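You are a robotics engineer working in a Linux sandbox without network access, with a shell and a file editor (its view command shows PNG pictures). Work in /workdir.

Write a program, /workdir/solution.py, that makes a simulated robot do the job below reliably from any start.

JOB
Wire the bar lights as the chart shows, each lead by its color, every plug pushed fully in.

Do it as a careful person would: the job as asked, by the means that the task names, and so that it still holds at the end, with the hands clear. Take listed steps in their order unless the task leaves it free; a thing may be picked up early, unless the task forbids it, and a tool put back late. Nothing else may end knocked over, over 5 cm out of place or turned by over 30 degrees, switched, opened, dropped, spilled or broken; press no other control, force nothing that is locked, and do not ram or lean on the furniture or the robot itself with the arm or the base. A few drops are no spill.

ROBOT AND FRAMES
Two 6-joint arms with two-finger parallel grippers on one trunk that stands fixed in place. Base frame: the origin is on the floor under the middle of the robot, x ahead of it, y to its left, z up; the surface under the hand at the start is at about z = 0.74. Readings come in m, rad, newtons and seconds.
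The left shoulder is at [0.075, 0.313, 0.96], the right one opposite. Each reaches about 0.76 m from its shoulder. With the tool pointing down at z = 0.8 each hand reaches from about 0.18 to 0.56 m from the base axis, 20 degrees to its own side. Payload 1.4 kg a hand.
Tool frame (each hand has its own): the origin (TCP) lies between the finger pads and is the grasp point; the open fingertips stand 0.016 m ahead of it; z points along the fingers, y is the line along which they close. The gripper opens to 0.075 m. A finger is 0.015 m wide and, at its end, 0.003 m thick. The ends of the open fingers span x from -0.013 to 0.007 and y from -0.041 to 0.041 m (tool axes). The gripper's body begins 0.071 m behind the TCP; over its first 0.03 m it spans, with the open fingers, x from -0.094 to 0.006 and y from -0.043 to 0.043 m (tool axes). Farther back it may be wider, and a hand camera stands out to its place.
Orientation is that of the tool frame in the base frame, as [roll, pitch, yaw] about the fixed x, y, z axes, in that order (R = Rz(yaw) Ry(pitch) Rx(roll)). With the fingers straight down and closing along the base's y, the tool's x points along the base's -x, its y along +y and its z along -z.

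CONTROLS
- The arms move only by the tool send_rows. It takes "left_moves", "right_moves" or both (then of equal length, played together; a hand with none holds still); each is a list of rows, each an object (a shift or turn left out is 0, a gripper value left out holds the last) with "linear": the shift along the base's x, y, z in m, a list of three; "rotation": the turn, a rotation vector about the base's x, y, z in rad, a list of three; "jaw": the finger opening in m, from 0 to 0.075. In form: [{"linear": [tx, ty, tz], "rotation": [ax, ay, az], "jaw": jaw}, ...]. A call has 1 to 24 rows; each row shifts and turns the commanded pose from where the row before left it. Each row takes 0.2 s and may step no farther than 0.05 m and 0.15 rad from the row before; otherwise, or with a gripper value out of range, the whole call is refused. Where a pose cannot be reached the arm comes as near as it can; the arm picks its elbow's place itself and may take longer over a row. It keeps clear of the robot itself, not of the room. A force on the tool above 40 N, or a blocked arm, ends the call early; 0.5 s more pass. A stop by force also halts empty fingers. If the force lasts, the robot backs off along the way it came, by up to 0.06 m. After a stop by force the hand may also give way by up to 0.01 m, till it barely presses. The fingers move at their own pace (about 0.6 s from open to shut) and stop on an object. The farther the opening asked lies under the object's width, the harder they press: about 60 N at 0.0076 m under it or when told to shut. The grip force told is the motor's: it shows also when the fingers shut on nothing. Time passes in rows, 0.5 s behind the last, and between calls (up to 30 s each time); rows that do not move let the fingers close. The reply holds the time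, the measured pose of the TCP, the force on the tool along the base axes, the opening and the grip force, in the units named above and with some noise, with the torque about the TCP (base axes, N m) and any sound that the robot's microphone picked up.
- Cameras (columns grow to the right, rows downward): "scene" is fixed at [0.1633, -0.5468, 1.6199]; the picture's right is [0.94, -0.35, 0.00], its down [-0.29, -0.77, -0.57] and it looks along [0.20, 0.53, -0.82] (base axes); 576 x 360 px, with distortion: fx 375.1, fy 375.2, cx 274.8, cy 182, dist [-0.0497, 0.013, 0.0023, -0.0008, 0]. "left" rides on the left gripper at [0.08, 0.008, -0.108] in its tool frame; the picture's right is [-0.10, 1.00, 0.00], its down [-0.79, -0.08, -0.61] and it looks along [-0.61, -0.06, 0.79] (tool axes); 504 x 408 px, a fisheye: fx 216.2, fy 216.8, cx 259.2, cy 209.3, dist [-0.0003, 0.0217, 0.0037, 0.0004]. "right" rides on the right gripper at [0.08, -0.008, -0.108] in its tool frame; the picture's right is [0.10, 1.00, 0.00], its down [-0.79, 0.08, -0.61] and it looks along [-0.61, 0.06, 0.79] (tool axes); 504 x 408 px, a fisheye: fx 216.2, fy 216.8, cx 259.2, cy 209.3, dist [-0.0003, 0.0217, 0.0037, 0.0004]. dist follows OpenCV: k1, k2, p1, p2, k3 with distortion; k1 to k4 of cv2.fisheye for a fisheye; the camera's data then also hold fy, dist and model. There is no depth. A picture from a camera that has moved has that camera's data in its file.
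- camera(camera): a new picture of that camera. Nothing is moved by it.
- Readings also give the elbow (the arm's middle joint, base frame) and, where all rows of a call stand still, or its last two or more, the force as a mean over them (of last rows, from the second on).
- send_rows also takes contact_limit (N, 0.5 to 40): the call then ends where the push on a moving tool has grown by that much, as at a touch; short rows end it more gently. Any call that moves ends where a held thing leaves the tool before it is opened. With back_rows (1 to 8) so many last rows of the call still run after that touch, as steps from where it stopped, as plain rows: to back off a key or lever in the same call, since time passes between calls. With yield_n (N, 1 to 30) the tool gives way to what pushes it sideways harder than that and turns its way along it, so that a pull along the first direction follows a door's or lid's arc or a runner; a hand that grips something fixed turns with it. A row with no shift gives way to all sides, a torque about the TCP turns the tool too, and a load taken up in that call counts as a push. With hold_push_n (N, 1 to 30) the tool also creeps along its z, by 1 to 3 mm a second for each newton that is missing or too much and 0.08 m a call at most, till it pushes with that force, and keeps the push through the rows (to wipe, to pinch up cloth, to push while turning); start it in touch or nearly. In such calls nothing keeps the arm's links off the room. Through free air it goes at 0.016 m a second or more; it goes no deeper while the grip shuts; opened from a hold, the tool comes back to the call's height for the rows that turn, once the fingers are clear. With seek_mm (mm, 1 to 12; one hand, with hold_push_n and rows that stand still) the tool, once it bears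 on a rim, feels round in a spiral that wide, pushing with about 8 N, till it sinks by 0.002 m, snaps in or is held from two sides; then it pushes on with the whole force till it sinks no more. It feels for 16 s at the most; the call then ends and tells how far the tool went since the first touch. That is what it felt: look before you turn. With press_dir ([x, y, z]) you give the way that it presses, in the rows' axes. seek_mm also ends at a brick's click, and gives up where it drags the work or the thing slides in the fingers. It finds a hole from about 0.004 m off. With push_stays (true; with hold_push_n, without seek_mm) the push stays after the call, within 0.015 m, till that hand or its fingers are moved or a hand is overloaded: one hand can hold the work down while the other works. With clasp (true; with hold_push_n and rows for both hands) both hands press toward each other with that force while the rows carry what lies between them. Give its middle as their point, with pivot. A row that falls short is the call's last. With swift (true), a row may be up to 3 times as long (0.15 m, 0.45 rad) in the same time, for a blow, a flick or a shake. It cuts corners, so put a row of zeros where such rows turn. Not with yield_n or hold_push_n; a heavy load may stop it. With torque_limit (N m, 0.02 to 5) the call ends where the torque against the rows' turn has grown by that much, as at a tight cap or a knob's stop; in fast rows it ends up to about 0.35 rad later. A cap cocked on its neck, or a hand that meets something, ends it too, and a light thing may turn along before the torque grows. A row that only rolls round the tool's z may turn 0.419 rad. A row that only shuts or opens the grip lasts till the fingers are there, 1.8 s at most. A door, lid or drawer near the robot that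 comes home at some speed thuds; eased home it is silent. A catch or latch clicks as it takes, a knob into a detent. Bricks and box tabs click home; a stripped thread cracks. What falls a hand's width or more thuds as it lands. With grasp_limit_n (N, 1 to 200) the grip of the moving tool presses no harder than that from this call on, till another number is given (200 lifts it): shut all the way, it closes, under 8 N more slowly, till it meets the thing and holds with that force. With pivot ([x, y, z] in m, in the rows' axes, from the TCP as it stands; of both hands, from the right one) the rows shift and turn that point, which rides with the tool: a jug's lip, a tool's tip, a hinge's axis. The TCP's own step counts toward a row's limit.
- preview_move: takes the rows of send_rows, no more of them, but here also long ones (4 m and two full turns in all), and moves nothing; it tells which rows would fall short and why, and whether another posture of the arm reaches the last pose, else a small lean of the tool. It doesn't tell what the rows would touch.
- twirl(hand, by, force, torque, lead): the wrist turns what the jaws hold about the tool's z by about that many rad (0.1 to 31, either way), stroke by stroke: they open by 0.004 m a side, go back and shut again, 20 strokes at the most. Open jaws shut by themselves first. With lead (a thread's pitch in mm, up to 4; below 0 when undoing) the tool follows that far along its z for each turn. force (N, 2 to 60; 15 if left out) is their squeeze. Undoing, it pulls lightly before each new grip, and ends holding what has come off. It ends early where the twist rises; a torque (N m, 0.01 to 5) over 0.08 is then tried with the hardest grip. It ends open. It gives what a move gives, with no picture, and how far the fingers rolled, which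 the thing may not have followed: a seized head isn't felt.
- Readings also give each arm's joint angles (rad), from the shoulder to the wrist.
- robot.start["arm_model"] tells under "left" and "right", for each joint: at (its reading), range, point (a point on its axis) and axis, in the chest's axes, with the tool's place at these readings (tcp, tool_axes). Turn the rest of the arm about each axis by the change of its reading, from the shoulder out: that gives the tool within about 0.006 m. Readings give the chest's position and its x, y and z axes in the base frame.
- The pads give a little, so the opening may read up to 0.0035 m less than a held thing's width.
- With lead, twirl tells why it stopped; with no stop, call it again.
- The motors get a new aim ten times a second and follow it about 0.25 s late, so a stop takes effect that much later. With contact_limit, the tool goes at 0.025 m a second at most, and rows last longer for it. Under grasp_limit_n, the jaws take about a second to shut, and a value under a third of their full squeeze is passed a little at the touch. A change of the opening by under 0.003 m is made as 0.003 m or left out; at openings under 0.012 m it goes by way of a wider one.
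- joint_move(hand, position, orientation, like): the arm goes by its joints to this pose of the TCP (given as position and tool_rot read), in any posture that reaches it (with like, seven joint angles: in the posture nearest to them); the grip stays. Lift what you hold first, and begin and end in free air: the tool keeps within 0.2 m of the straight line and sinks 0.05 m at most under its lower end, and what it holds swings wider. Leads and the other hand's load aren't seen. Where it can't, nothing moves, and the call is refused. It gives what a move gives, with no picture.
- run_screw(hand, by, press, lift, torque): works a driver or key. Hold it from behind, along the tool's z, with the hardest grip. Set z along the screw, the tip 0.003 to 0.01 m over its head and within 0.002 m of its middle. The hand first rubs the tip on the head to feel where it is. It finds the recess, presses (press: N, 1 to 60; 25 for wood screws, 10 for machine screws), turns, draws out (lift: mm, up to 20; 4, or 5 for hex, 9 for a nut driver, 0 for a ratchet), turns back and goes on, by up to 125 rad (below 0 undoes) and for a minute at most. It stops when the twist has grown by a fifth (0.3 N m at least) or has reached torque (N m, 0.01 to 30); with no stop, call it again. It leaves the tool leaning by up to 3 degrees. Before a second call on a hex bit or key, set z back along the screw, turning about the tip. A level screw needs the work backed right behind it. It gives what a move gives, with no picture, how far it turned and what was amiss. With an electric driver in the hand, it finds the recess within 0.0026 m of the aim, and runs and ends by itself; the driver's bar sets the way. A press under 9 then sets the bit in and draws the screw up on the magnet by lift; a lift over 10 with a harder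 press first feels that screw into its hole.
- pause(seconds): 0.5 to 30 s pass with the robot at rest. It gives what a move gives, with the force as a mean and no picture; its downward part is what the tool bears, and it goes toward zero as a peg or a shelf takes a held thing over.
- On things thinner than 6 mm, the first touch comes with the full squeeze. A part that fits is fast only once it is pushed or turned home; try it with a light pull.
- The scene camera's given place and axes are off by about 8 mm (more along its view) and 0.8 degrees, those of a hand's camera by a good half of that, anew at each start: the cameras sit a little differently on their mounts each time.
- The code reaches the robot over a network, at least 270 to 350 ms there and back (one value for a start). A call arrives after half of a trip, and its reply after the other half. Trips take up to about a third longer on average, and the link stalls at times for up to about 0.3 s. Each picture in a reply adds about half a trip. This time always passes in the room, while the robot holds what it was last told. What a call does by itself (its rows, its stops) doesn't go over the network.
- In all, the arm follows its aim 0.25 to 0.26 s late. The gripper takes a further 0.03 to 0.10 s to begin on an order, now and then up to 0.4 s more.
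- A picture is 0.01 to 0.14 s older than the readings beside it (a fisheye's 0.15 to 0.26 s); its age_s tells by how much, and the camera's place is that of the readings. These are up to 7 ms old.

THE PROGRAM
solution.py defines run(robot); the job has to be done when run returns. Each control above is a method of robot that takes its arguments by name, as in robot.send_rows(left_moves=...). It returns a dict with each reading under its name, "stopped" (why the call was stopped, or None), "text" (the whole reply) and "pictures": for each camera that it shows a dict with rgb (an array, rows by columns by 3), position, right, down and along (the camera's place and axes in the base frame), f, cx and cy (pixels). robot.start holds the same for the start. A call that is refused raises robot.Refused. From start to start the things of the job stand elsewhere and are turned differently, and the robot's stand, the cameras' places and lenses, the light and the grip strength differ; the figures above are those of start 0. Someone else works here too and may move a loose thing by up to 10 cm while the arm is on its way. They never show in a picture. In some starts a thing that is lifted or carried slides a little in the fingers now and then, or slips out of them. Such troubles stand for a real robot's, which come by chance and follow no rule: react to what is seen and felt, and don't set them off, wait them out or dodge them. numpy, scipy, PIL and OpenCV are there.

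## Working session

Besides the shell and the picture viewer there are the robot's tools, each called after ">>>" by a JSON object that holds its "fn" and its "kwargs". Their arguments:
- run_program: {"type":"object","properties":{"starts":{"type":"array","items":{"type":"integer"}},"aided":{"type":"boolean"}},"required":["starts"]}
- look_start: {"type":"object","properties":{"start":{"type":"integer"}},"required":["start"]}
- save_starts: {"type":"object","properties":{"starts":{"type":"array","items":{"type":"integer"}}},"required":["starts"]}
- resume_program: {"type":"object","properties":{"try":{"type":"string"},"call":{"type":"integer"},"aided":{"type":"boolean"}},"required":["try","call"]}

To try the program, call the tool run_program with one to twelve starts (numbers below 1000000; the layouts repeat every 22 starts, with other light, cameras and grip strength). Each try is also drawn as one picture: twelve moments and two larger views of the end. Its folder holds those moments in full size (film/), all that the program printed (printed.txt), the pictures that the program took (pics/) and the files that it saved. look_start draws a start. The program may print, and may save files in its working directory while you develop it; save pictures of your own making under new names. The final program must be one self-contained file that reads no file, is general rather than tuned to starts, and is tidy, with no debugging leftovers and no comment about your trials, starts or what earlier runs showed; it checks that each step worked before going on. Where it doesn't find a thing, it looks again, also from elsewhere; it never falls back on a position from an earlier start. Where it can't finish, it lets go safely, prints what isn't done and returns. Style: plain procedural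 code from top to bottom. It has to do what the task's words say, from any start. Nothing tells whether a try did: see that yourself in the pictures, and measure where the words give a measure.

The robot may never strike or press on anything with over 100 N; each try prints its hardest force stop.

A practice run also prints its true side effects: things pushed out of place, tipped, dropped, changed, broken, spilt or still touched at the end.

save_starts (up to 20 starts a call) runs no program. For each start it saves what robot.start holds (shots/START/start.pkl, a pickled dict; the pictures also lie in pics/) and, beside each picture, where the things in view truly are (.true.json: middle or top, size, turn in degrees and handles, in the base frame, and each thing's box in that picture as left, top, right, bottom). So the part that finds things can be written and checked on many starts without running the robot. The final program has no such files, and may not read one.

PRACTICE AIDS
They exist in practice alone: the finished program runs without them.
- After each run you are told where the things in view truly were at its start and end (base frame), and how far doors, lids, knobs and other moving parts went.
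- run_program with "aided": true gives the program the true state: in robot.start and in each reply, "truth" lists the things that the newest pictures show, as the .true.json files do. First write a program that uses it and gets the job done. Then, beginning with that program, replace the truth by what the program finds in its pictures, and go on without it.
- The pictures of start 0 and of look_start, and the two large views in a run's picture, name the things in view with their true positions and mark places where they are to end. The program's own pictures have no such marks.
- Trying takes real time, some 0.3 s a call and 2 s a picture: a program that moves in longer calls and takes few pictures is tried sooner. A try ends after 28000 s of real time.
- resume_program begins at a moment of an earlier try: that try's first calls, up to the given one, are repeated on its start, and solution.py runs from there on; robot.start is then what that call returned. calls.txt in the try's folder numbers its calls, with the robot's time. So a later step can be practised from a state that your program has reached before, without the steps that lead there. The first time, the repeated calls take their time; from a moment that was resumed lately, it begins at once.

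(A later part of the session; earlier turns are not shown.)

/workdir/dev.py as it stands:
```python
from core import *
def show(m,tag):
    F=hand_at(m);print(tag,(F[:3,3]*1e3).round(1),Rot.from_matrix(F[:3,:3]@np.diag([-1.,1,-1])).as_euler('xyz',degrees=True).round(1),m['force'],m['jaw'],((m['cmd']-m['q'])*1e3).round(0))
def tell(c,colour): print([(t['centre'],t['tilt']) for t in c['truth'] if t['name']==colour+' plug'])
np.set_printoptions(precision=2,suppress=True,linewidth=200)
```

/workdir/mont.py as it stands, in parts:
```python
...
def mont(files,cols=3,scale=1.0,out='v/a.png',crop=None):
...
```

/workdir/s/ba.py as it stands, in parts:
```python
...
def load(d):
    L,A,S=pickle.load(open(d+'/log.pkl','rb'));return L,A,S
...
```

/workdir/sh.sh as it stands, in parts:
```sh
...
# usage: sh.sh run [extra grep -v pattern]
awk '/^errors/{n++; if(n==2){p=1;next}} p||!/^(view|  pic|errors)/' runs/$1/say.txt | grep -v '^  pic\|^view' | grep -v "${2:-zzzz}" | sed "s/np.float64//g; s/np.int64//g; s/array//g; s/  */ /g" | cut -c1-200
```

```bash
cd /workdir/s; cat p6_insert.py p9_main.py dev.py b.sh ba.py; cat ../mont.py; ls ../runs/027_start12 ../runs/027_start12/film; ls
```

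```text
# ---------------------------------------------------------------- plugging in

TOUCH = 5                      # N
GIVE = .0017                   # how much farther the readings go than the pin does, under that touch
TOP_EDGES = np.array([[-.0125, 0, .0064], [.0122, 0, .006]])
# Mixtures of red, green and blue that fall off where a plug of each colour ends.
HUES = dict(black=(-.3, -.3, -.3), yellow=(.6, .4, -1), green=(-.7, 1, -.3), red=(1, -.6, -.4), blue=(-.6, -.4, 1))
# The firm pushes, as forces row by row. Each eases off again before its call ends.
PUSHES = [np.interp(range(25), rows, forces) for rows, forces in (
    ((0, 10, 16, 23), (TOUCH, 20, 21, TOUCH)), ((0, 6, 10, 12, 14, 20), (TOUCH, 19, 20, 28, 20, TOUCH)))]
AIMS = [(0, 0), (0, 0), (0, 0), (0, 2), (0, -2), (2, 0), (-2, 0)]      # mm to the left and up, try by try


def top_edges(arm, picture, colour):
    """The picture rows at which the held plug's top face begins, past its dark rear face, and ends."""
    rows = np.arange(-25, 50, .25)
    near, far = project(picture, mount_of(arm), place(held_by(GRIPS[0]), TOP_EDGES))
    strip = near + rows[:, None, None] * (far - near) / (far - near)[1] + np.outer(np.arange(-4, 5), [1, 0])
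    rgb = np.median(sample(np.float32(picture['rgb']) / 255, strip, cv2.INTER_CUBIC), 1).clip(0)
    grey, hue = [gaussian_filter1d(v, 2.5) for v in (rgb.mean(1), rgb @ HUES[colour])]
    options = []
    for i, j in product(argrelmax(np.gradient(grey))[0], argrelmax(-np.gradient(hue))[0]):
        if 8 < i < 180 and 30 < j - i < 96 and j < len(rows) - 10:
            contrast = (grey[i + 8] - grey[i - 8]) / (grey[i + 8] + .05)
            options.append((max(contrast, 0) * (hue[i + 8:j - 7].min() - hue[j + 8]), i, j))
    score, i, j = max(options, default=(0, 0, 0))
    say('edges', near[1] + rows[[i, j]], round(score, 3))  #DEV
    return near[1] + rows[[i, j]] if score > .008 else None


def held_pose(arm, grip, edges, felt):
    """The plug's pose in the tool's frame, from those rows and, if known, the pin's tip as a touch has felt it."""
    nominal, mount = held_by(grip), mount_of(arm)

    def pose(x):
        return nominal @ frame([x[0] * .002, 0, x[1] * .0015], heading(0, x[2] * 3))

    def misfit(x):
        seen = [] if edges is None else (project(arm['lens'], mount, place(pose(x), TOP_EDGES))[:, 1] - edges) / .25
        return np.r_[x, seen, [] if felt is None else (place(pose(x), PIN_TIP) - felt) @ nominal[:3, 0] / .0004]

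    return pose(least_squares(misfit, np.zeros(3)).x)


def pin_from(arm, held, socket):
    """Where the pin's tip is, measured from the socket's mouth."""
    return place(hand_at(arm) @ held, PIN_TIP) - [0, SOCKETS[socket], HOLE_HEIGHT]


def push(robot, arm, held, forces):
    """Presses the pin ahead with these forces, one a row. The soft joints are led by the torque each has to bear."""
    hand = hand_at(arm)
    lever = place(hand @ held, PIN_TIP) - hand[:3, 3]
    lead = forward(arm, arm['q'])[1].T @ np.r_[X, np.cross(lever, X)] / STIFFNESS
    path = [arm['command'] + (force - forces[0]) * lead for force in forces]
    send(robot, arm, rows_through(arm, path))
    arm['command'] = arm['q'] if arm['cut short'] else path[-1]


def nose_in(robot, arm, held, socket, aside):
    """Feeds the pin toward the socket in short steps, mending its aim at each, till something holds it back."""
    stuck = 0
    for distance in (.011, .006, .002, -.002, -.005, -.008):
        glide(robot, arm, [shifted(before_socket(socket, held, distance), aside)], .2)
        tip = pin_from(arm, held, socket)
        say('  nose', distance * 1e3, (tip - aside) * 1e3)  #DEV
        stuck += tip[0] < min(-distance - .002, .005) and distance < .003
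        if stuck > (np.linalg.norm((tip - aside)[1:]) > .0018) or not holding(arm):
            break


def drive_home(robot, arm, held, socket):
    """Pushes the pin in from a touch and eases off. Tells how much deeper it got, and whether the plug is home."""
    push(robot, arm, held, np.linspace(0, TOUCH, 7))
    first, gain, home = pin_from(arm, held, socket), 0, False
    say('touch', first * 1e3, arm['force'])  #DEV
    arm['snapped'] = False
    for forces in PUSHES:
        if home or arm['cut short'] or not holding(arm):
            break
        push(robot, arm, held, forces)
        gain = pin_from(arm, held, socket)[0] - first[0]
        home = arm['snapped'] or (gain > .0055 and holding(arm))
        say('push', pin_from(arm, held, socket) * 1e3, round(gain * 1e3, 1), home, arm['force'], gap(hand_at(arm), before_socket(socket, held, 0))[3:] * 57)  #DEV
        if gain < .0013:
            break
    if not arm['cut short']:
        push(robot, arm, held, np.linspace(TOUCH, 0, 5))
    return first[0], gain, home


def leave_socket(robot, arm):
    set_jaw(robot, arm, OPENING)
    glide(robot, arm, [shifted(hand_at(arm), [-.015, 0, .05])], .4)


def plug_in(robot, arm, colour, socket, grip):
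    """Puts the held plug into the socket and lets go of it. False where it has to be taken anew."""
    held, felt, edges = held_by(grip), None, None
    travel(robot, arm, joints_for(arm, shifted(before_socket(socket, held, .03), .04 * Z), margin=0), pace=.6)
    for y, z in AIMS:
        glide(robot, arm, [before_socket(socket, held, .02)])
        if not holding(arm):
            return False
        picture = look(robot, arm)
        LOG.append(('held', colour, socket, held))  #DEV
        learn_from(arm, picture, picture['eye'])
        before, edges = edges, top_edges(arm, picture, colour)
        if before is not None and edges is not None and abs(edges - before).max() > 1.5:
            felt = None
        held = held_pose(arm, grip, edges, felt)
        slip = gap(np.linalg.inv(held_by(grip)) @ held, np.eye(4))
        say('held', slip[[0, 2, 4]] * [1e3, 1e3, 57])  #DEV
        if not (-.008 < slip[0] < .007 and -.007 < slip[2] < .007 and abs(slip[4]) < .2):
            return False
        drift = (hand_at(arm) @ held - picture['eye'] @ np.linalg.inv(mount_of(arm)) @ held)[:3, 3]
        nose_in(robot, arm, held, socket, drift * [0, 1, 1] + np.array([0, y, z]) * MM)
        if not holding(arm):
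            return False
        depth, gain, home = drive_home(robot, arm, held, socket)
        if home:
            leave_socket(robot, arm)
            SEATED[socket] = colour
            return True
        if gain < .0013:
            felt = place(held, PIN_TIP - (depth - GIVE) * X)
        glide(robot, arm, [shifted(hand_at(arm), -.012 * X)], .3)
    return False


# ---------------------------------------------------------------- the job

def wire(robot, colour, ends):
    """Brings a lead's plugs into its two sockets, the left plug into the left one."""
    for attempt in range(14):
        sockets = [s for s in ends if s not in SEATED]
        if not sockets:
            return True
        plugs = sorted(find_plugs(robot, colour, len(sockets)), key=lambda plug: -plug[1, 3])
        if not plugs:
            return False
        hoist = len(sockets) == 2 and (len(plugs) < 2 or max(plug[0, 3] for plug in plugs) > .03)
        options = []
        for plug, socket in zip(plugs, sockets[:1] * 2 if hoist else sockets):
            way = best_grip(plug, colour, socket) or (20, None, None)
            options.append((way[0] if hoist else abs(plug[1, 3] - SOCKETS[socket]), way[1], way[2], plug, socket))
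        say('==', colour, [(o[3][:2, 3] * 1e3, np.degrees(yaw_of(o[3])).round(), round(o[0], 2), o[1] and o[1]['name'], o[2]) for o in options])  #DEV
        _, arm, grip, plug, socket = min(options, key=lambda option: option[0])
        if arm is None:
            if not rake(robot, colour, plug):
                return False
            continue
        others = [np.array([-.03, SOCKETS[s], 0]) for s in ends if s in SEATED] + [p[:3, 3] for p in plugs if p is not plug]
        other, wish = (others + [place(plug, -.3 * X)])[0], plug[:3, 3]
        if not take(robot, arm, colour, plug, grip):
            continue
        level = (*grip[:2], 0)
        if hoist:
            other = carry_over(robot, arm, level, colour, other)
            wish = other + .35 * Y
        if holding(arm) and can_insert(arm, socket, grip) and plug_in(robot, arm, colour, socket, level):
            note_plugs(look(robot, arm))
        elif holding(arm):
            lay_down(robot, arm, colour, level, resting_place(arm, level, colour, socket, other, wish))
        for pose, doubt in LOOSE[colour][:]:
            forget(colour, pose)
            LOOSE[colour].append((pose, max(doubt, 3)))
    return all(s in SEATED for s in ends)


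def job(robot):
    for name in ('left', 'right'):
        ARMS[name] = new_arm(robot.start, name)
    for arm in ARMS.values():
        study_bar(robot, arm)
    chart = dict(black=('driver OUT', 'dimmer IN'), yellow=('dimmer OUT', 'splitter IN'), green=('splitter A', 'white IN'),
                 red=('splitter B', 'amber IN'), blue=('splitter C', 'blue IN'))
    waiting = list(COLOURS)
    while waiting:
        front = [c for c in waiting if any(plug[0, 3] < 0 for plug in find_plugs(robot, c, 2))]
        say('buried', [(c, buried(c)) for c in waiting], front)  #DEV
        colour = min(front or waiting, key=lambda c: buried(c) > 8)
        waiting.remove(colour)
        if not wire(robot, colour, chart[colour]):
            say('FAILED', colour)


import pickle, time, traceback
np.set_printoptions(precision=1, suppress=True, linewidth=200)
LOG = []
TEXT = []
def say(*a): TEXT.append(' '.join(map(str, a)))
def state(arm): return {k: np.copy(arm[k]) for k in ('q', 'slack', 'errors', 'jaw', 'command')}
def log_move(arm, reply):
    extra = [l for l in reply['text'].split('\n') if not l.startswith(('left_', 'right_', 'chest', 'time', 'left joints', 'right joints', 'stops so far', 'stopped in'))]
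    if extra or reply['stopped']: say('  !', reply['time'], reply['stopped'], extra)
    LOG.append(('move', arm['name'], {k: v for k, v in reply.items() if k not in ('text', 'truth')}, state(arm)))
def log_picture(arm, picture, reply):
    say('  pic', sum(e[0] == 'pic' for e in LOG), 'call', sum(e[0] in ('pic', 'move') for e in LOG) + 1, arm['name'])
    LOG.append(('pic', arm['name'], dict(picture), state(arm), reply.get('truth'), dict(SEATED)))
def dump(robot):
    pickle.dump((LOG, ARMS, robot.start), open('log.pkl', 'wb')); open('say.txt', 'w').write('\n'.join(TEXT))
def show(arm, tag):
    F = hand_at(arm); say(tag, F[:3, 3] * 1e3, Rotation.from_matrix(F[:3, :3] @ np.diag([-1., 1, -1])).as_euler('xyz', degrees=True), arm['force'], arm['jaw'])
def run(robot):
    try: job(robot)
    except Exception: print(traceback.format_exc()[-900:])
    print('seated', len(SEATED), 'takes', sum(t.startswith('shut') for t in TEXT), 'pushes', sum(t.startswith('touch') for t in TEXT))
    dump(robot)
def restore(d, n):
    """State as at picture number n of try d."""
    L, A, S = pickle.load(open('/workdir/runs/%s/log.pkl' % d, 'rb'))
    ARMS.update(A)
    k = [i for i, e in enumerate(L) if e[0] == 'pic'][n]
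    for e in L[:k + 1]:
        if e[0] in ('pic', 'move'): ARMS[e[1]].update(e[3], jaw=float(e[3]['jaw']), parked=e[1] != L[k][1])
    for a in ARMS.values(): a['parked'] = a['name'] != L[k][1]
    SEATED.update(L[k][5])
    return ARMS[L[k][1]]
#!/bin/bash
cd /workdir/s; cat p[0-9]_*.py dev.py > lib.py; cat lib.py "$@" > ../solution.py; cd ..; python3 -c "import solution"
from lib import *
import lib, glob, sys
def load(d):
    L,A,S=pickle.load(open(d+'/log.pkl','rb'));return L,A,S
def pics(d,recal=False):
    L,A,S=load(d);out=[]
    if len(A['left']['errors'])>15 or recal:
        for a in A.values(): a['errors']=a['errors'][:15];a['views']=[]
        for e in L:
            if e[0]=='pic' and len(A[e[1]]['views'])<12:
                arm=A[e[1]];arm.update(q=e[3]['q'],slack=e[3]['slack'],jaw=float(e[3]['jaw']))
                p=prepared(arm,dict(e[2]));lib.say=lambda *a:0;learn_from(arm,p,p['eye'])
    for e in L:
        if e[0]=='pic':
            arm=dict(A[e[1]]);arm.update(q=e[3]['q'],slack=e[3]['slack'],jaw=float(e[3]['jaw']))
            p=prepared(arm,dict(e[2]));p['arm']=arm;p['truth']=e[4];out.append(p)
    return out,A,S
import sys,cv2,numpy as np
def mont(files,cols=3,scale=1.0,out='v/a.png',crop=None):
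    ims=[]
    for f in files:
        im=cv2.imread(f) if isinstance(f,str) else f
        if crop: im=im[crop[1]:crop[3],crop[0]:crop[2]]
        if scale!=1: im=cv2.resize(im,None,fx=scale,fy=scale,interpolation=cv2.INTER_CUBIC)
        im=im.copy()
        if isinstance(f,str): cv2.putText(im,f.split('/')[-1][:-4],(3,14),0,0.5,(255,0,255),1)
        ims.append(im)
    H=max(i.shape[0] for i in ims);W=max(i.shape[1] for i in ims)
    ims=[cv2.copyMakeBorder(i,0,H-i.shape[0],0,W-i.shape[1],0) for i in ims]
    while len(ims)%cols: ims.append(np.zeros_like(ims[0]))
    cv2.imwrite(out,np.vstack([np.hstack(ims[i:i+cols]) for i in range(0,len(ims),cols)]))
if __name__=='__main__':
    mont(sys.argv[3:],int(sys.argv[1]),float(sys.argv[2]))
../runs/027_start12:
calls.txt
film
film.png
log.pkl
pics
printed.txt
say.txt
solution.py

../runs/027_start12/film:
00_0s.png
01_56s.png
02_111s.png
03_182s.png
04_262s.png
05_406s.png
06_570s.png
07_838s.png
08_979s.png
09_1209s.png
10_1414s.png
11_1732s.png
P19.pkl
V.pkl
b.sh
ba.py
ba2.py
dev.py
e5.py
e6.py
e7.py
lay.pkl
lib.py
p0_head.py
p1_bar.py
p2_arm.py
p3_look.py
p4_plugs.py
p5_grip.py
p6_insert.py
p9_main.py
t.py
t1.py
t10.py
t11.py
t12.py
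t13.py
t14.py
t15.py
t16.py
t17.py
t2.py
t3.py
t4.py
t5.py
t6.py
t7.py
t8.py
t9.py
views.pkl
x.pkl
```

View /workdir/runs/027_start12/film.png

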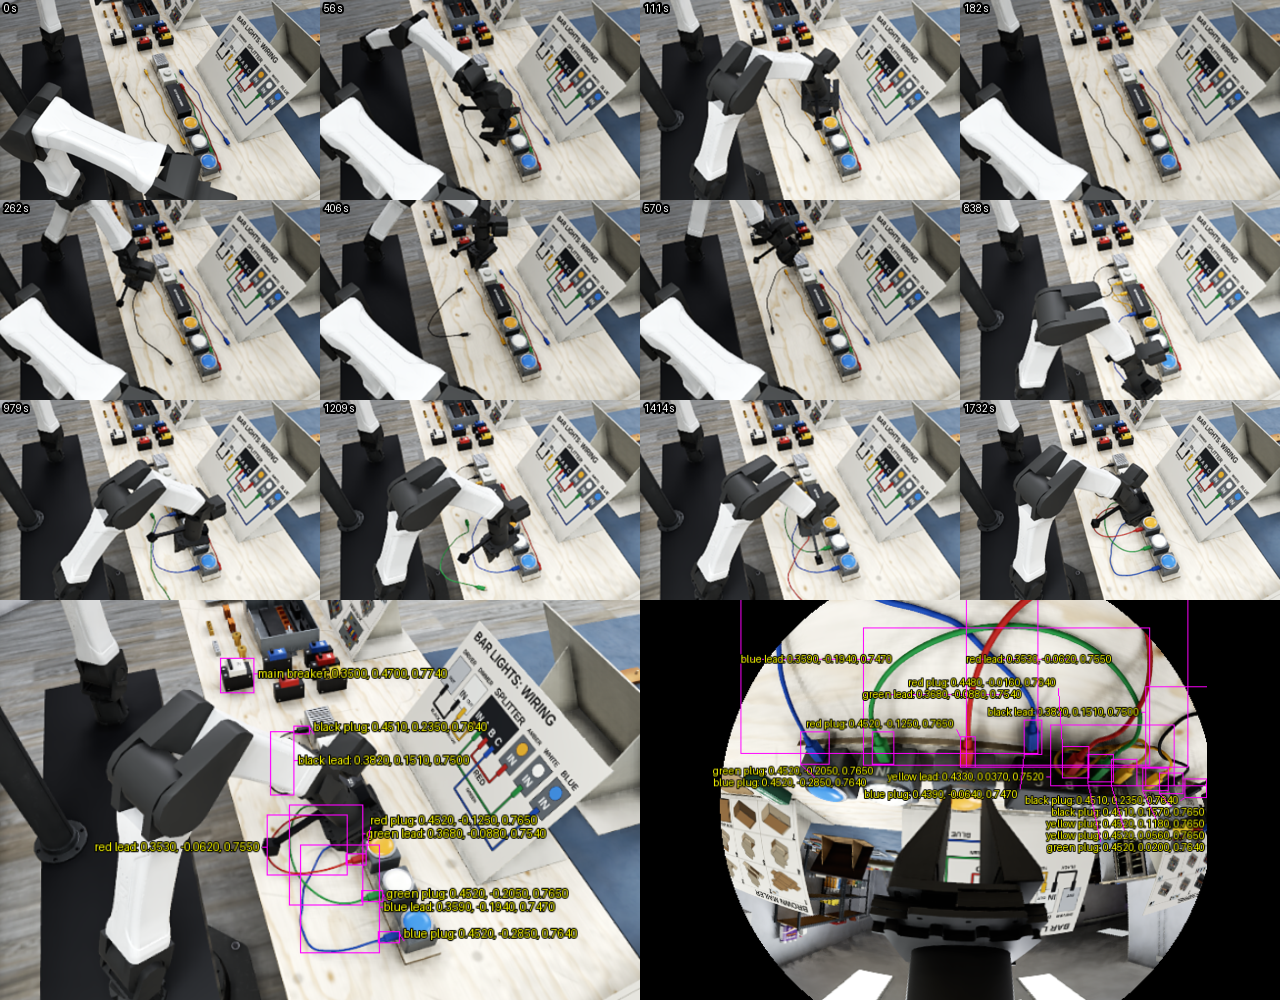

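```bash
cd /workdir; grep -n "pic\|==\|edges\|rest\|pop\|40 N" runs/027_start12/say.txt | sed "s/np.float64//g; s/np.int64//g; s/array//g; s/  */ /g" | cut -c1-70 | awk -F: '$1>60' | paste -sd' ' | fold -w 250; cat runs/027_start12/printed.txt | cut -c1-300 | head -40
```

```text
61: pic 33 call 72 right 62: pic 34 call 75 left 63: pic 35 call 78 right 64: pic 36 call 81 left 66:== black [(([-155. , 184.2]), (99.0), (0.07), 'left', (1, 0, 0)), ( 67: pic 37 call 83 left 68: pic 38 call 85 left 72:rest [-103.3 150.9] 53.0 73: p
ic 39 call 99 left 74:== black [(([-102.4, 147.7]), (53.0), (0.11), 'left', (0, 30, 0)),  75: pic 40 call 101 left 76: pic 41 call 103 left 80: pic 42 call 110 left 82:edges [197.1 208.9] 0.031 93: pic 43 call 121 left 95:edges [215.6 235.9] 0.06 97:
rest [-99.6 139.7] 37.0 98: pic 44 call 127 left 99:== black [(([-96.7, 138.1]), (17.0), (0.12), 'left', (0, 30, 0)), ( 100: pic 45 call 129 left 101: pic 46 call 131 left 105: pic 47 call 141 left 107:edges [196.1 205.8] 0.035 117: pic 48 call 151 l
eft 119:edges [196.6 206.6] 0.034 128: pic 49 call 162 left 130:edges [215.6 239.4] 0.178 132:rest [-100.7 141.3] 60.0 133: pic 50 call 168 left 134:== black [(([-96.9, 141.4]), (26.0), (0.11), 'left', (0, 30, 0)),  135: pic 51 call 170 left 136: pic
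 52 call 172 left 140: pic 53 call 179 left 142:edges [195.9 206.1] 0.038 153: pic 54 call 190 left 155:edges [214.2 233.7] 0.046 157:rest [-92.4 149.8] 59.0 158: pic 55 call 196 left 159:== black [(([-92. , 151.3]), (23.0), (0.1), 'left', (0, 30, 0)
), ( 160: pic 56 call 198 left 161: pic 57 call 200 left 165: pic 58 call 207 left 167:edges [195.9 204.9] 0.035 176: pic 59 call 218 left 178:edges [211.9 235.7] 0.059 180:rest [-88.4 160.2] 62.0 181: pic 60 call 224 left 182:== black [(([-86.5, 159
.8]), (24.0), (0.1), 'left', (0, 30, 0)), ( 183: pic 61 call 226 left 184: pic 62 call 228 left 188: pic 63 call 235 left 190:edges [195.6 208.6] 0.045 199: pic 64 call 245 left 200: pic 65 call 247 left 201:== black [(([-179.4, -49.8]), (-96.0), (0.
23), 'left', (0, 30, 0)) 202: pic 66 call 249 left 203: pic 67 call 251 left 207: pic 68 call 259 left 209:edges [195.9 209.7] 0.101 218: pic 69 call 269 left 220:== yellow [(([-42.4, 234.5]), (92.0), (0.1), 'left', (0, 24, 0)),  221: pic 70 call 271
 left 222: pic 71 call 273 left 226: pic 72 call 281 left 228:edges [193.4 212.1] 0.054 238: pic 73 call 292 left 239: pic 74 call 294 left 240:== yellow [(([ -23.1, -198.5]), (-102.0), (0.27), 'left', (0, 30,  241: pic 75 call 295 left 242: pic 76 c
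all 298 left 246: pic 77 call 309 left 248:edges [189.4 206.1] 0.092 257: pic 78 call 319 left 259:== blue [(([107.1, 186.8]), (95.0), (5.24), 'left', (1, 12, 0)), ( 260: pic 79 call 322 right 261: pic 80 call 324 right 267: pic 81 call 340 right 269
:edges [198.6 215.6] 0.089 278: pic 82 call 350 right 279: pic 83 call 352 right 280:== blue [(([ -91.4, -343.8]), (-68.0), (0.08), 'right', (0, 30, 0) 281: pic 84 call 354 right 282: pic 85 call 356 right 286: pic 86 call 366 right 288:edges [203.3 
215.3] 0.112 298: pic 87 call 377 right 300:== green [(([ 69.1, 172.6]), (90.0), 20, None, None), (([ 71.9, -2 303: pic 88 call 384 left 304:== green [(([ 74.2, 173.9]), (88.0), 20, None, None), (([ 71.9, -2 307: pic 89 call 393 left 308:== green [((
[ 80. , 173.8]), (83.0), (6.62), 'left', (1, 24, 5)),  309: pic 90 call 395 left 310: pic 91 call 397 left 315:rest [-85.7 -2.1] 89.0 316: pic 92 call 413 right 317: pic 93 call 415 right 318:== green [(([-89.9, -8. ]), (80.0), (0.05), 'right', (0, 3
0, 0)),  319: pic 94 call 418 right 320: pic 95 call 420 right 324: pic 96 call 428 right 326:edges [202.3 210.6] 0.011 335: pic 97 call 439 right 337:edges [202.8 214.5] 0.021 346: pic 98 call 450 right 348:edges [202.8 213.8] 0.016 358: pic 99 call
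 462 right 360:edges [202.8 214. ] 0.02 369: pic 100 call 473 right 371:edges [203. 212.5] 0.012 381: pic 101 call 485 right 383:edges [197.2 216. ] 0.011 393: pic 102 call 497 right 395:edges [212.5 236. ] -0.0 404:rest [-121.6 -28.2] 88.0 405: pic 
103 call 513 right 406: pic 104 call 515 right 407:== green [(([-115.4, -30.2]), (86.0), (0.07), 'right', (0, 30, 0)) 408: pic 105 call 517 right 409: pic 106 call 519 right 413: pic 107 call 526 right 415:edges [202.3 215.8] 0.059 424: pic 108 call 
536 right 425: pic 109 call 538 right 426:== green [(([-149.2, -238.7]), (-87.0), (0.05), 'right', (0, 30, 0 427: pic 110 call 541 right 428: pic 111 call 543 right 432: pic 112 call 554 right 434:edges [202.3 215. ] 0.045 444: pic 113 call 565 right
 446:== red [(([ 83.5, 104.3]), (92.0), (7.24), 'left', (1, 24, 5)), (( 447: pic 114 call 568 left 448: pic 115 call 570 left 453:rest [ -56.1 -105.5] 79.0 454: pic 116 call 588 right 455: pic 117 call 590 right 456:== red [(([ -55.3, -108.3]), (83.0
), (0.11), 'right', (0, 30, 0)), 457: pic 118 call 593 right 458: pic 119 call 595 right 462: pic 120 call 603 right 464:edges [198.8 216.3] 0.04 474: pic 121 call 615 right 476:edges [206.8 223.8] 0.018 486: pic 122 call 627 right 488:edges [207.1 2
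20.6] 0.033 498: pic 123 call 639 right 500:edges [196.1 217.3] 0.055 502:rest [ -55. -108.6] 77.0 503: pic 124 call 645 right 504: pic 125 call 648 left 505: pic 126 call 651 right 506: pic 127 call 654 left 507: pic 128 call 657 right 508:== red [(
([ -53.3, -111. ]), (64.0), (0.11), 'right', (0, 30, 0)), 509: pic 129 call 659 right 510: pic 130 call 661 right 514: pic 131 call 668 right 516:edges [205.6 222.8] 0.071 526: pic 132 call 680 right 528:edges [205.5 227. ] 0.022 530:rest [ -46.2 -14
1.4] 56.0 531: ! 1615.2 stopped in row 9 (right hand): the force on the tool pas 532: ! 1619.5 None ['heard: pop'] 533: pic 133 call 686 right 534:== red [(([ -36.2, -139. ]), (26.0), (0.14), 'right', (0, 30, 0)), 535: pic 134 call 688 right 536: pic
 135 call 690 right 540: pic 136 call 697 right 542:edges [202. 214.2] 0.084 553: pic 137 call 709 right 554: pic 138 call 711 right 555:== red [(([-135.2, -275.6]), (-74.0), (0.17), 'right', (0, 30, 0)) 556: pic 139 call 713 right 557: pic 140 call 
715 right 561: pic 141 call 724 right 563:edges [203. 216.5] 0.147 572: pic 142 call 734 right
seated 10 takes 20 pushes 26
```

```bash
cd /workdir/s; cat > t20.py <<'E'
import pickle,sys,cv2,numpy as np
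sys.path.insert(0,'..')
from mont import mont
d=sys.argv[1]; sc=float(sys.argv[2]); cols=int(sys.argv[3]); crop=eval(sys.argv[4]); ns=list(map(int,sys.argv[5:]))
L,A,S=pickle.load(open('../runs/%s/log.pkl'%d,'rb'))
P=[e for e in L if e[0]=='pic']
ims=[]
for n in ns:
    im=np.ascontiguousarray(np.uint8(P[n][2]['rgb'])[...,::-1])
    if crop: im=im[crop[1]:crop[3],crop[0]:crop[2]]
    im=cv2.resize(im,None,fx=sc,fy=sc,interpolation=cv2.INTER_CUBIC)
    cv2.putText(im,str(n),(3,14),0,.5,(255,0,255),1); ims.append(im)
mont(ims,cols,out='../v/a.png')
E
python3 t20.py 027_start12 4 5 "(222,170,302,260)" 42 43 47 49 63 96 97 101 107 112 120 121 131 132 136
```

```text
(no output)
```

View /workdir/v/a.png

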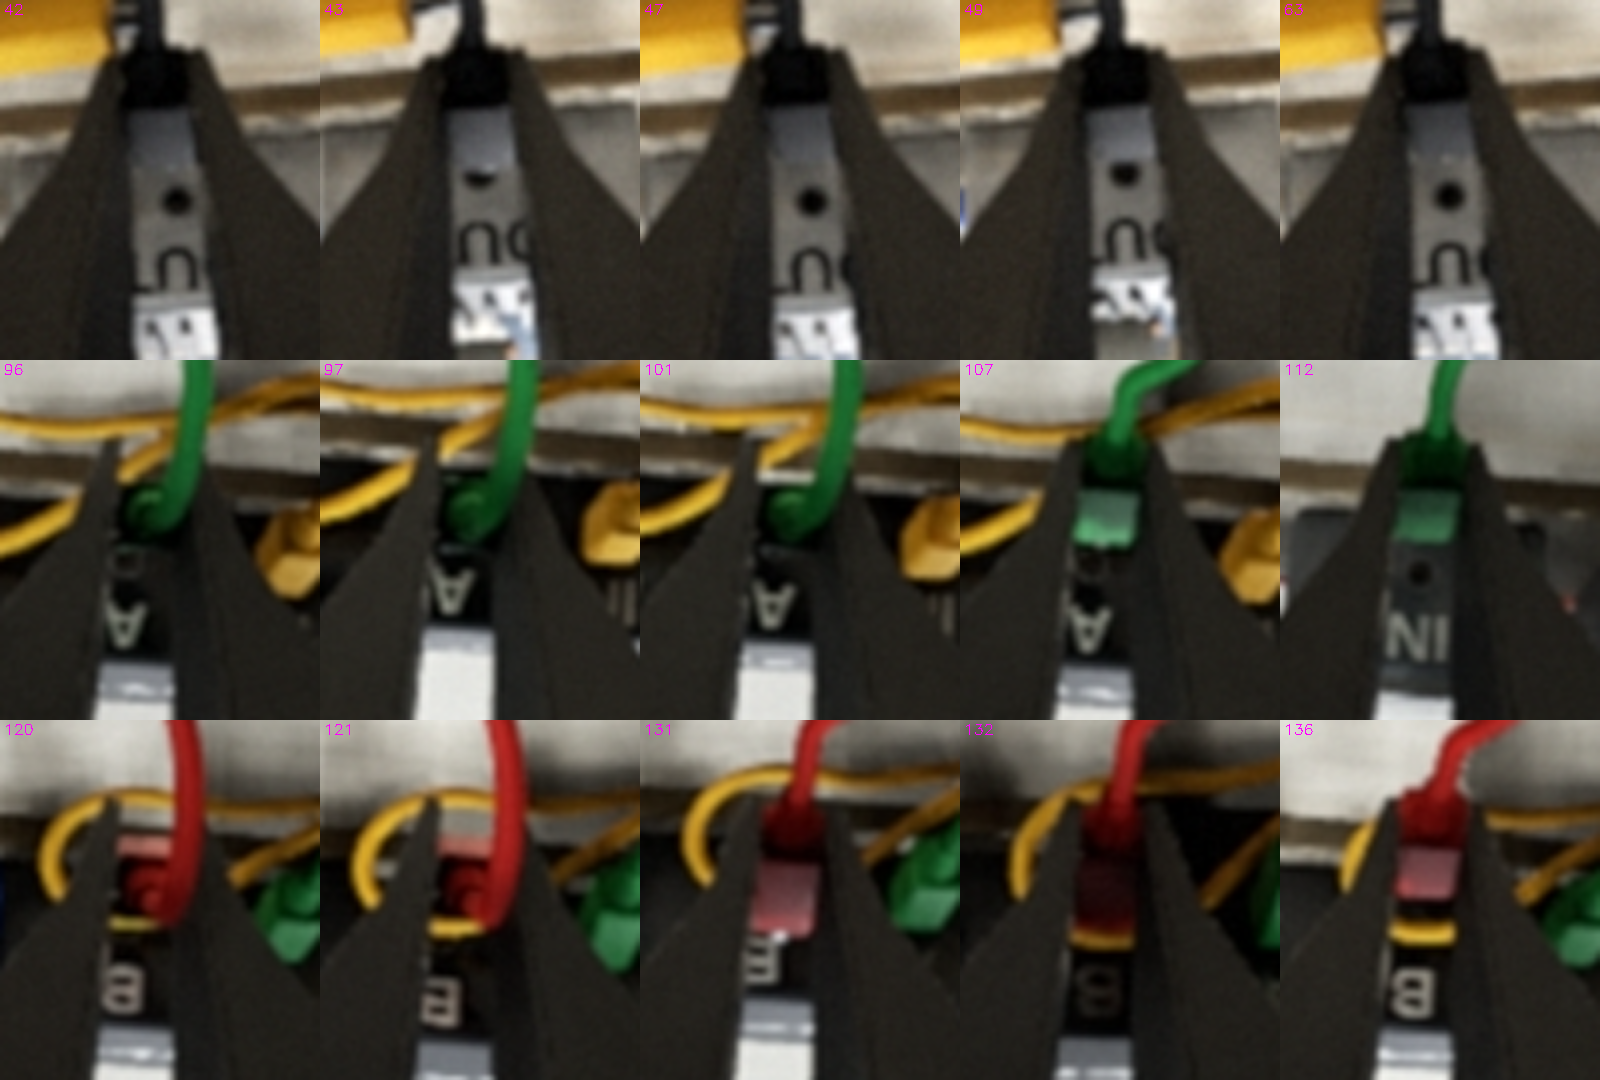

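```bash
cd /workdir/s; python3 t20.py 027_start12 1 3 "(60,0,460,330)" 74 78 82 83 87 92 93 94 95 116 124 133
```

```text
(no output)
```

View /workdir/v/a.png

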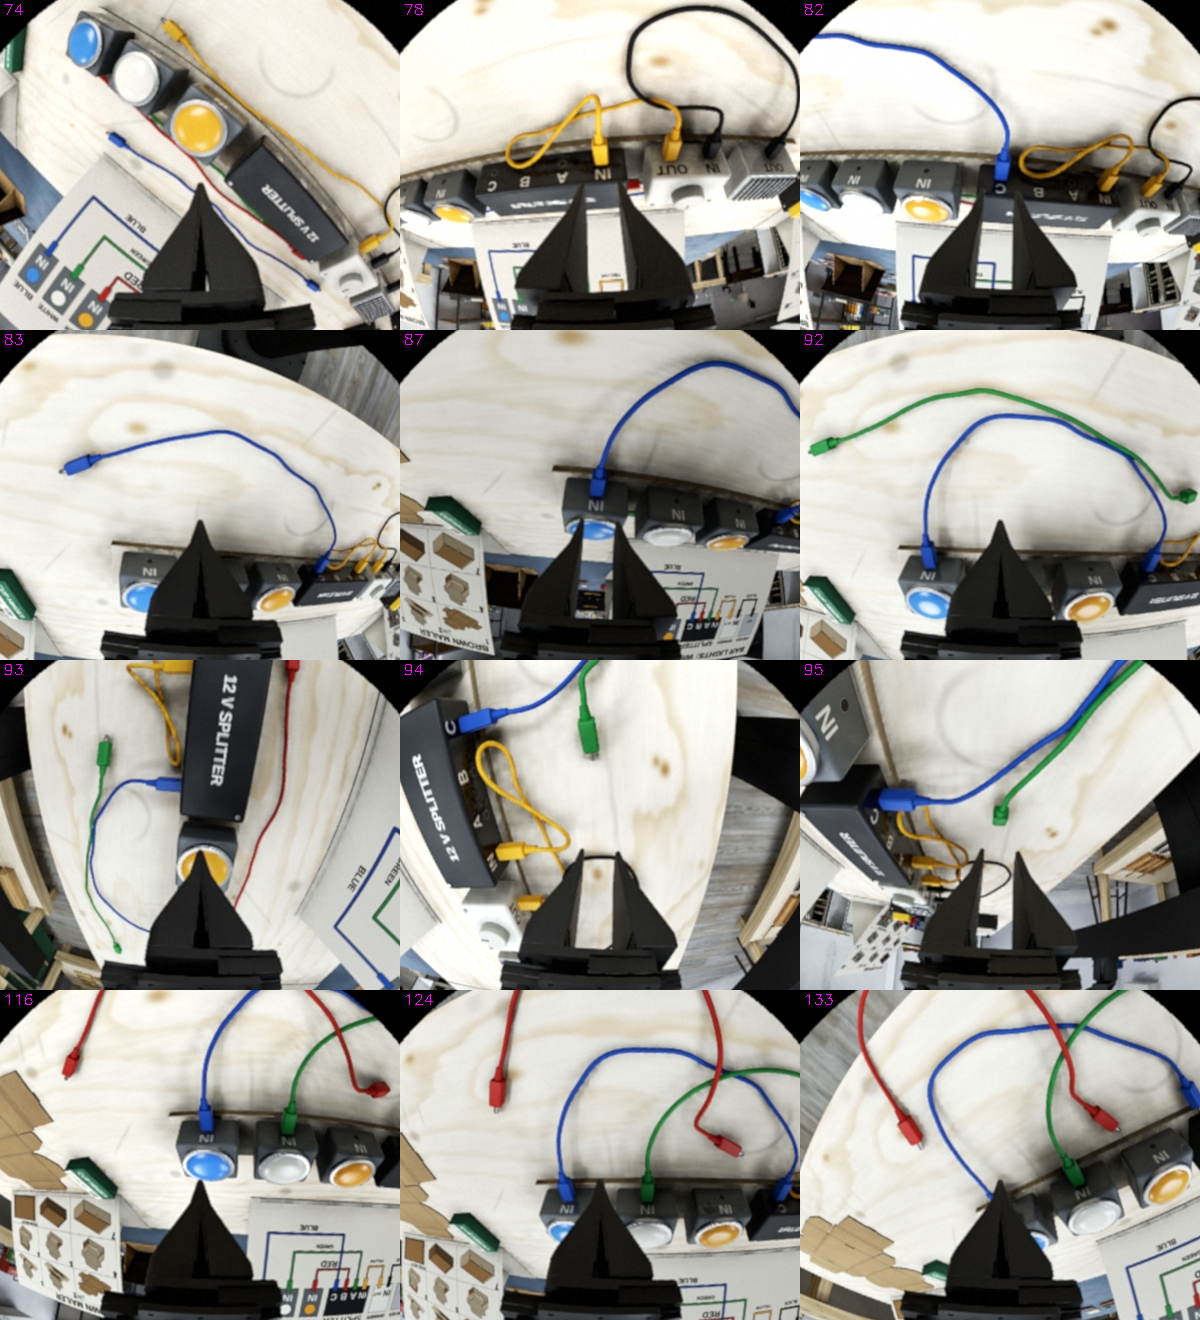

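```bash
cd /workdir; grep -v '^view\|nose' runs/027_start0/say.txt | sed "s/np.float64//g; s/np.int64//g; s/array//g; s/  */ /g" | cut -c1-130 | awk 'NR>38' | grep -v "^touch\|^push\|^down\|snap" | awk '/^ pic/{printf "[%s %s] ",$2,$5;next}{print}' 
```

```text
[34 left] raised [ -0.1 -65. 216.3 91.4 -0.4 1. ] 0.17 621
shut [0.2 2.9 1. ] 0.011
[35 left] edges [189.5 204.3] 0.121
held [-0.1 -0.1 -0.8]
[36 left] [37 left] == yellow [(([ -44.7, -171.5]), (-66.0), (0.25), 'left', (0, 30, 0))]
[38 left] [39 left] raised [ -0.2 -46.6 -170.6 -65.5 1.8 -2.3] 0.19 684
shut [ 0.2 -0.9 -0.8] 0.011
[40 left] edges [190.3 203.8] 0.124
held [-0. -0.2 1.3]
[41 left] buried [('black', (271)), ('green', (3)), ('red', (4)), ('blue', (0))] ['black']
== black [(([-120.6, 304. ]), (89.0), (0.05), 'left', (0, 30, 0)), (([-120.5, -79.8]), (-92.0), (0.26), 'left', (0, 30, 0))]
[42 left] [43 left] raised [ -0.2 -120.2 304.9 88.1 0.3 7.7] 0.22 608
shut [0.1 4.1 1. ] 0.011
[44 left] edges [190.5 213. ] 0.031
held [ 1. 4.3 -15.6]
rest [-109.9 269.6] 82.0
[45 left] [46 left] == black [(([-110.8, 271.9]), (69.0), (0.02), 'left', (0, 30, 0)), (([-116.1, -88.7]), (-57.0), (0.27), 'left', (0, 30, 0))]
[47 left] [48 left] raised [ -0.2 -110.6 270.8 69. 1. 2.2] 0.21 643
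shut [0.3 1.7 0.3] 0.011
[49 left] edges [189.8 197.6] 0.027
held [-1.7 -2.6 11.7]
rest [-106.5 253.5] 86.0
[50 left] [51 left] == black [(([-104.6, 257.1]), (59.0), (0.0), 'left', (0, 30, 0)), (([-123.8, -80. ]), (-43.0), (0.26), 'left', (0, 30, 0))]
[52 left] [53 left] raised [ -0.2 -105.1 257.6 58.7 -0. 8.7] 0.23 605
shut [-0.4 2. 1.6] 0.011
[54 left] edges [189.8 202.3] 0.061
held [-0.5 -0.9 3.3]
[55 left] [56 left] == black [(([-131.8, -60.6]), (-83.0), (0.24), 'left', (0, 30, 0))]
[57 left] [58 left] raised [ -0.1 -131.3 -60. -82.6 0.8 5.4] 0.27 623
shut [ 0.6 -0.7 1.8] 0.011
[59 left] edges [191.3 204.3] 0.169
held [0.3 0.2 2. ]
[60 left] buried [('green', (22)), ('red', (7)), ('blue', (0))] []
== red [(([115.3, 226.7]), (95.0), (1.54), 'left', (0, 24, -5)), (([ 81.9, -151.3]), (-100.0), 20, None, None)]
[61 left] [62 left] raised [ -0.9 118.1 229. 91.3 -6.1 -42. ] 0.48 298
 ! 483.3 None ["left hand out of reach, approached as far as the arm can: row 14 (row 14: the arm can't take that pose from this p
[63 left] == red [(([145.3, 226.3]), (95.0), (2.25), 'left', (0, 30, -15)), (([ 81.9, -151.3]), (-100.0), 20, None, None)]
[64 left] [65 left] == red [(([113.6, 230. ]), (94.0), (1.42), 'left', (0, 30, -5)), (([ 81.9, -151.3]), (-100.0), 20, None, None)]
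[66 left] == red [(([117.2, 228.7]), (95.0), (1.54), 'left', (0, 24, -5)), (([ 81.9, -151.3]), (-100.0), 20, None, None)]
[67 left] [68 left] raised [ -0.8 117.7 229. 92.3 -6.7 -42.7] 0.48 303
[69 left] == red [(([125.4, 227.5]), (95.0), (1.83), 'left', (0, 30, -10)), (([ 81.9, -151.3]), (-100.0), 20, None, None)]
[70 left] == red [(([146.3, 238.5]), (96.0), (2.25), 'left', (0, 30, -15)), (([ 81.9, -151.3]), (-100.0), 20, None, None)]
[71 left] [72 left] raised [ -6.8 146.5 240. 82.9 -8.1 0. ] 1.79 32
== red [(([107. , 227.8]), (95.0), (1.42), 'left', (0, 30, -5)), (([ 81.9, -151.3]), (-100.0), 20, None, None)]
[73 left] == red [(([118.1, 228.1]), (95.0), (1.54), 'left', (0, 24, -5)), (([ 81.9, -151.3]), (-100.0), 20, None, None)]
[74 left] [75 left] raised [ -0.8 117.6 228.1 93.3 -6.2 -44.2] 0.49 301
[76 left] == red [(([188.2, 247.9]), (95.0), (5.03), 'left', (0, 12, -20)), (([ 81.9, -151.3]), (-100.0), 20, None, None)]
[77 left] [78 left] raised [ -8.5 195.2 254.6 57.6 -7.2 -0.5] 1.88 106
== red [(([116.9, 227.2]), (95.0), (1.54), 'left', (0, 24, -5)), (([ 81.9, -151.3]), (-100.0), 20, None, None)]
[79 left] [80 left] raised [ -0.9 117.3 228.2 92.2 -6. -43.1] 0.49 299
[81 left] [82 left] == red [(([120.2, 228.9]), (95.0), (1.83), 'left', (0, 30, -10)), (([ 81.9, -151.3]), (-100.0), 20, None, None)]
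[83 left] [84 left] raised [ -0.5 118.4 227.1 93.3 -1.7 -7.4] 0.28 598
shut [-0.8 -5.4 -0.1] 0.0107
over [ 93.6 25.4 528.8] [ -95. -350. 0.] [0.8 0.5 0.3]
[85 left] edges [188.6 204.1] 0.124
held [-0.5 -0.4 -1.8]
[86 left] [87 right] == red [(([-125.9, -302.4]), (-82.0), (0.2), 'left', (0, 30, 0))]
[88 left] [89 left] raised [ -0.3 -124.4 -314.7 -81.2 -5.9 15.7] 0.19 0
[90 left] [91 left] == red [(([-122.9, -307.2]), (-82.0), (0.2), 'left', (0, 30, 0))]
[92 left] [93 left] raised [ -0.6 -125.1 -303.5 -81.8 4.9 -3.2] 0.28 623
shut [-1.2 -0. -1.9] 0.011
[94 left] edges [191.1 204.9] 0.143
held [0.4 0.4 0.7]
[95 left] buried [('green', (1)), ('blue', (0))] []
== green [(([107.9, 302.1]), (80.0), (1.0), 'left', (0, 30, 0)), (([131.2, -80.3]), (-81.0), (1.99), 'left', (0, 38, 10))]
[96 left] [97 left] raised [ -0.1 112.7 310.7 78.7 -9. 16. ] 0.2 0
[98 left] == green [(([113.2, 302.1]), (79.0), (1.0), 'left', (0, 30, 0)), (([131.2, -80.3]), (-81.0), (1.99), 'left', (0, 38, 10))]
[99 left] == green [(([158.5, 306.4]), (79.0), (3.83), 'left', (0, 30, -10)), (([131.2, -80.3]), (-81.0), (1.99), 'left', (0, 38, 10))]
[100 left] [101 left] raised [ -6.9 134.3 -91.9 -74.4 -9.4 0. ] 1.65 66
[102 left] == green [(([158.6, 306.5]), (79.0), (1.83), 'left', (0, 30, -10)), (([106.6, 301.2]), (78.0), (3.12), 'left', (0, 24, 0))]
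[103 left] [104 left] raised [ -7.1 163.3 311.5 64.8 -0.3 -0. ] 1.82 40
[105 left] == green [(([106.5, 300.3]), (78.0), (3.12), 'left', (0, 24, 0)), (([118.2, -67.3]), (-66.0), (2.37), 'left', (0, 24, 15))]
[106 left] [107 left] raised [ -0.5 114.5 -65.5 -64.8 0.4 -1.8] 0.41 648
shut [ 6.7 4.2 12.8] 0.0
[108 left] == green [(([106.5, 300.3]), (78.0), (3.12), 'left', (0, 24, 0)), (([120.1, -69.5]), (-69.0), (2.37), 'left', (0, 24, 15))]
[109 left] [110 left] raised [ -0.6 123. -68.9 -71.3 0.6 15.5] 0.33 594
shut [ 0.7 0.9 -1.9] 0.011
over [101.8 126.8 521.4] [ -95. -350. 0.] [0.8 0.6 0.1]
 ! 820.6 None ["left hand out of reach, approached as far as the arm can: row 16 (row 16: the arm can't take that pose from this p
[111 left] edges [188.6 205.1] 0.064
held [-0.4 -0.6 2.1]
[112 left] [113 right] == green [(([-136.9, -263.3]), (-85.0), (0.08), 'left', (0, 30, 0))]
[114 left] [115 left] raised [ -0.2 -136.7 -273.2 -82.7 -4. 35.9] 0.25 0
[116 left] [117 right] == green [(([-135.4, -264.7]), (-85.0), (0.08), 'left', (0, 30, 0))]
[118 left] [119 left] raised [ -0.4 -137.3 -269.4 -82.1 -1.4 28.7] 0.23 0
[120 left] [121 left] == green [(([-134.7, -268.7]), (-84.0), (0.08), 'left', (0, 30, 0))]
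[122 left] [123 left] raised [ -0.2 -136.5 -266.5 -83.8 4. -4.3] 0.22 655
shut [-0. 0.4 1.6] 0.0107
[124 left] edges [186.2 200.7] 0.066
held [-1.8 -2.2 0.7]
[125 left] buried [('blue', (4))] []
== blue [(([154.3, 201.6]), (89.0), (2.25), 'left', (0, 30, -15)), (([ 155.8, -181.1]), (-91.0), (3.31), 'right', (1, 24, 10))]
[126 left] [127 left] raised [ -0.6 157.2 199.4 89.5 -4.2 6.6] 0.22 302
shut [-0.6 -3.2 2.5] 0.0107
over [129.7 -3.6 526.9] [ -95. -350. 0.] [0.8 0.5 0.3]
[128 left] edges [185. 201.] 0.09
held [-2.1 -2.3 -1.7]
[129 left] [130 left] == blue [(([-121.7, -341.4]), (-79.0), (0.07), 'right', (0, 30, 0))]
[131 right] [132 right] raised [ -0.4 -122.4 -333.6 -80.4 2.9 7.5] 0.17 612
shut [ 0.7 -1.5 -1. ] 0.011
[133 right] edges [205.9 217.6] 0.117
held [-0. -0.1 0.3]
[134 right] 
```

```bash
cd /workdir/s; python3 t20.py 027_start0 0.8 4 "(40,0,480,400)" 61 62 63 64 88 89 96 97 98 106 107 114 115 126 127 84
```

```text
(no output)
```

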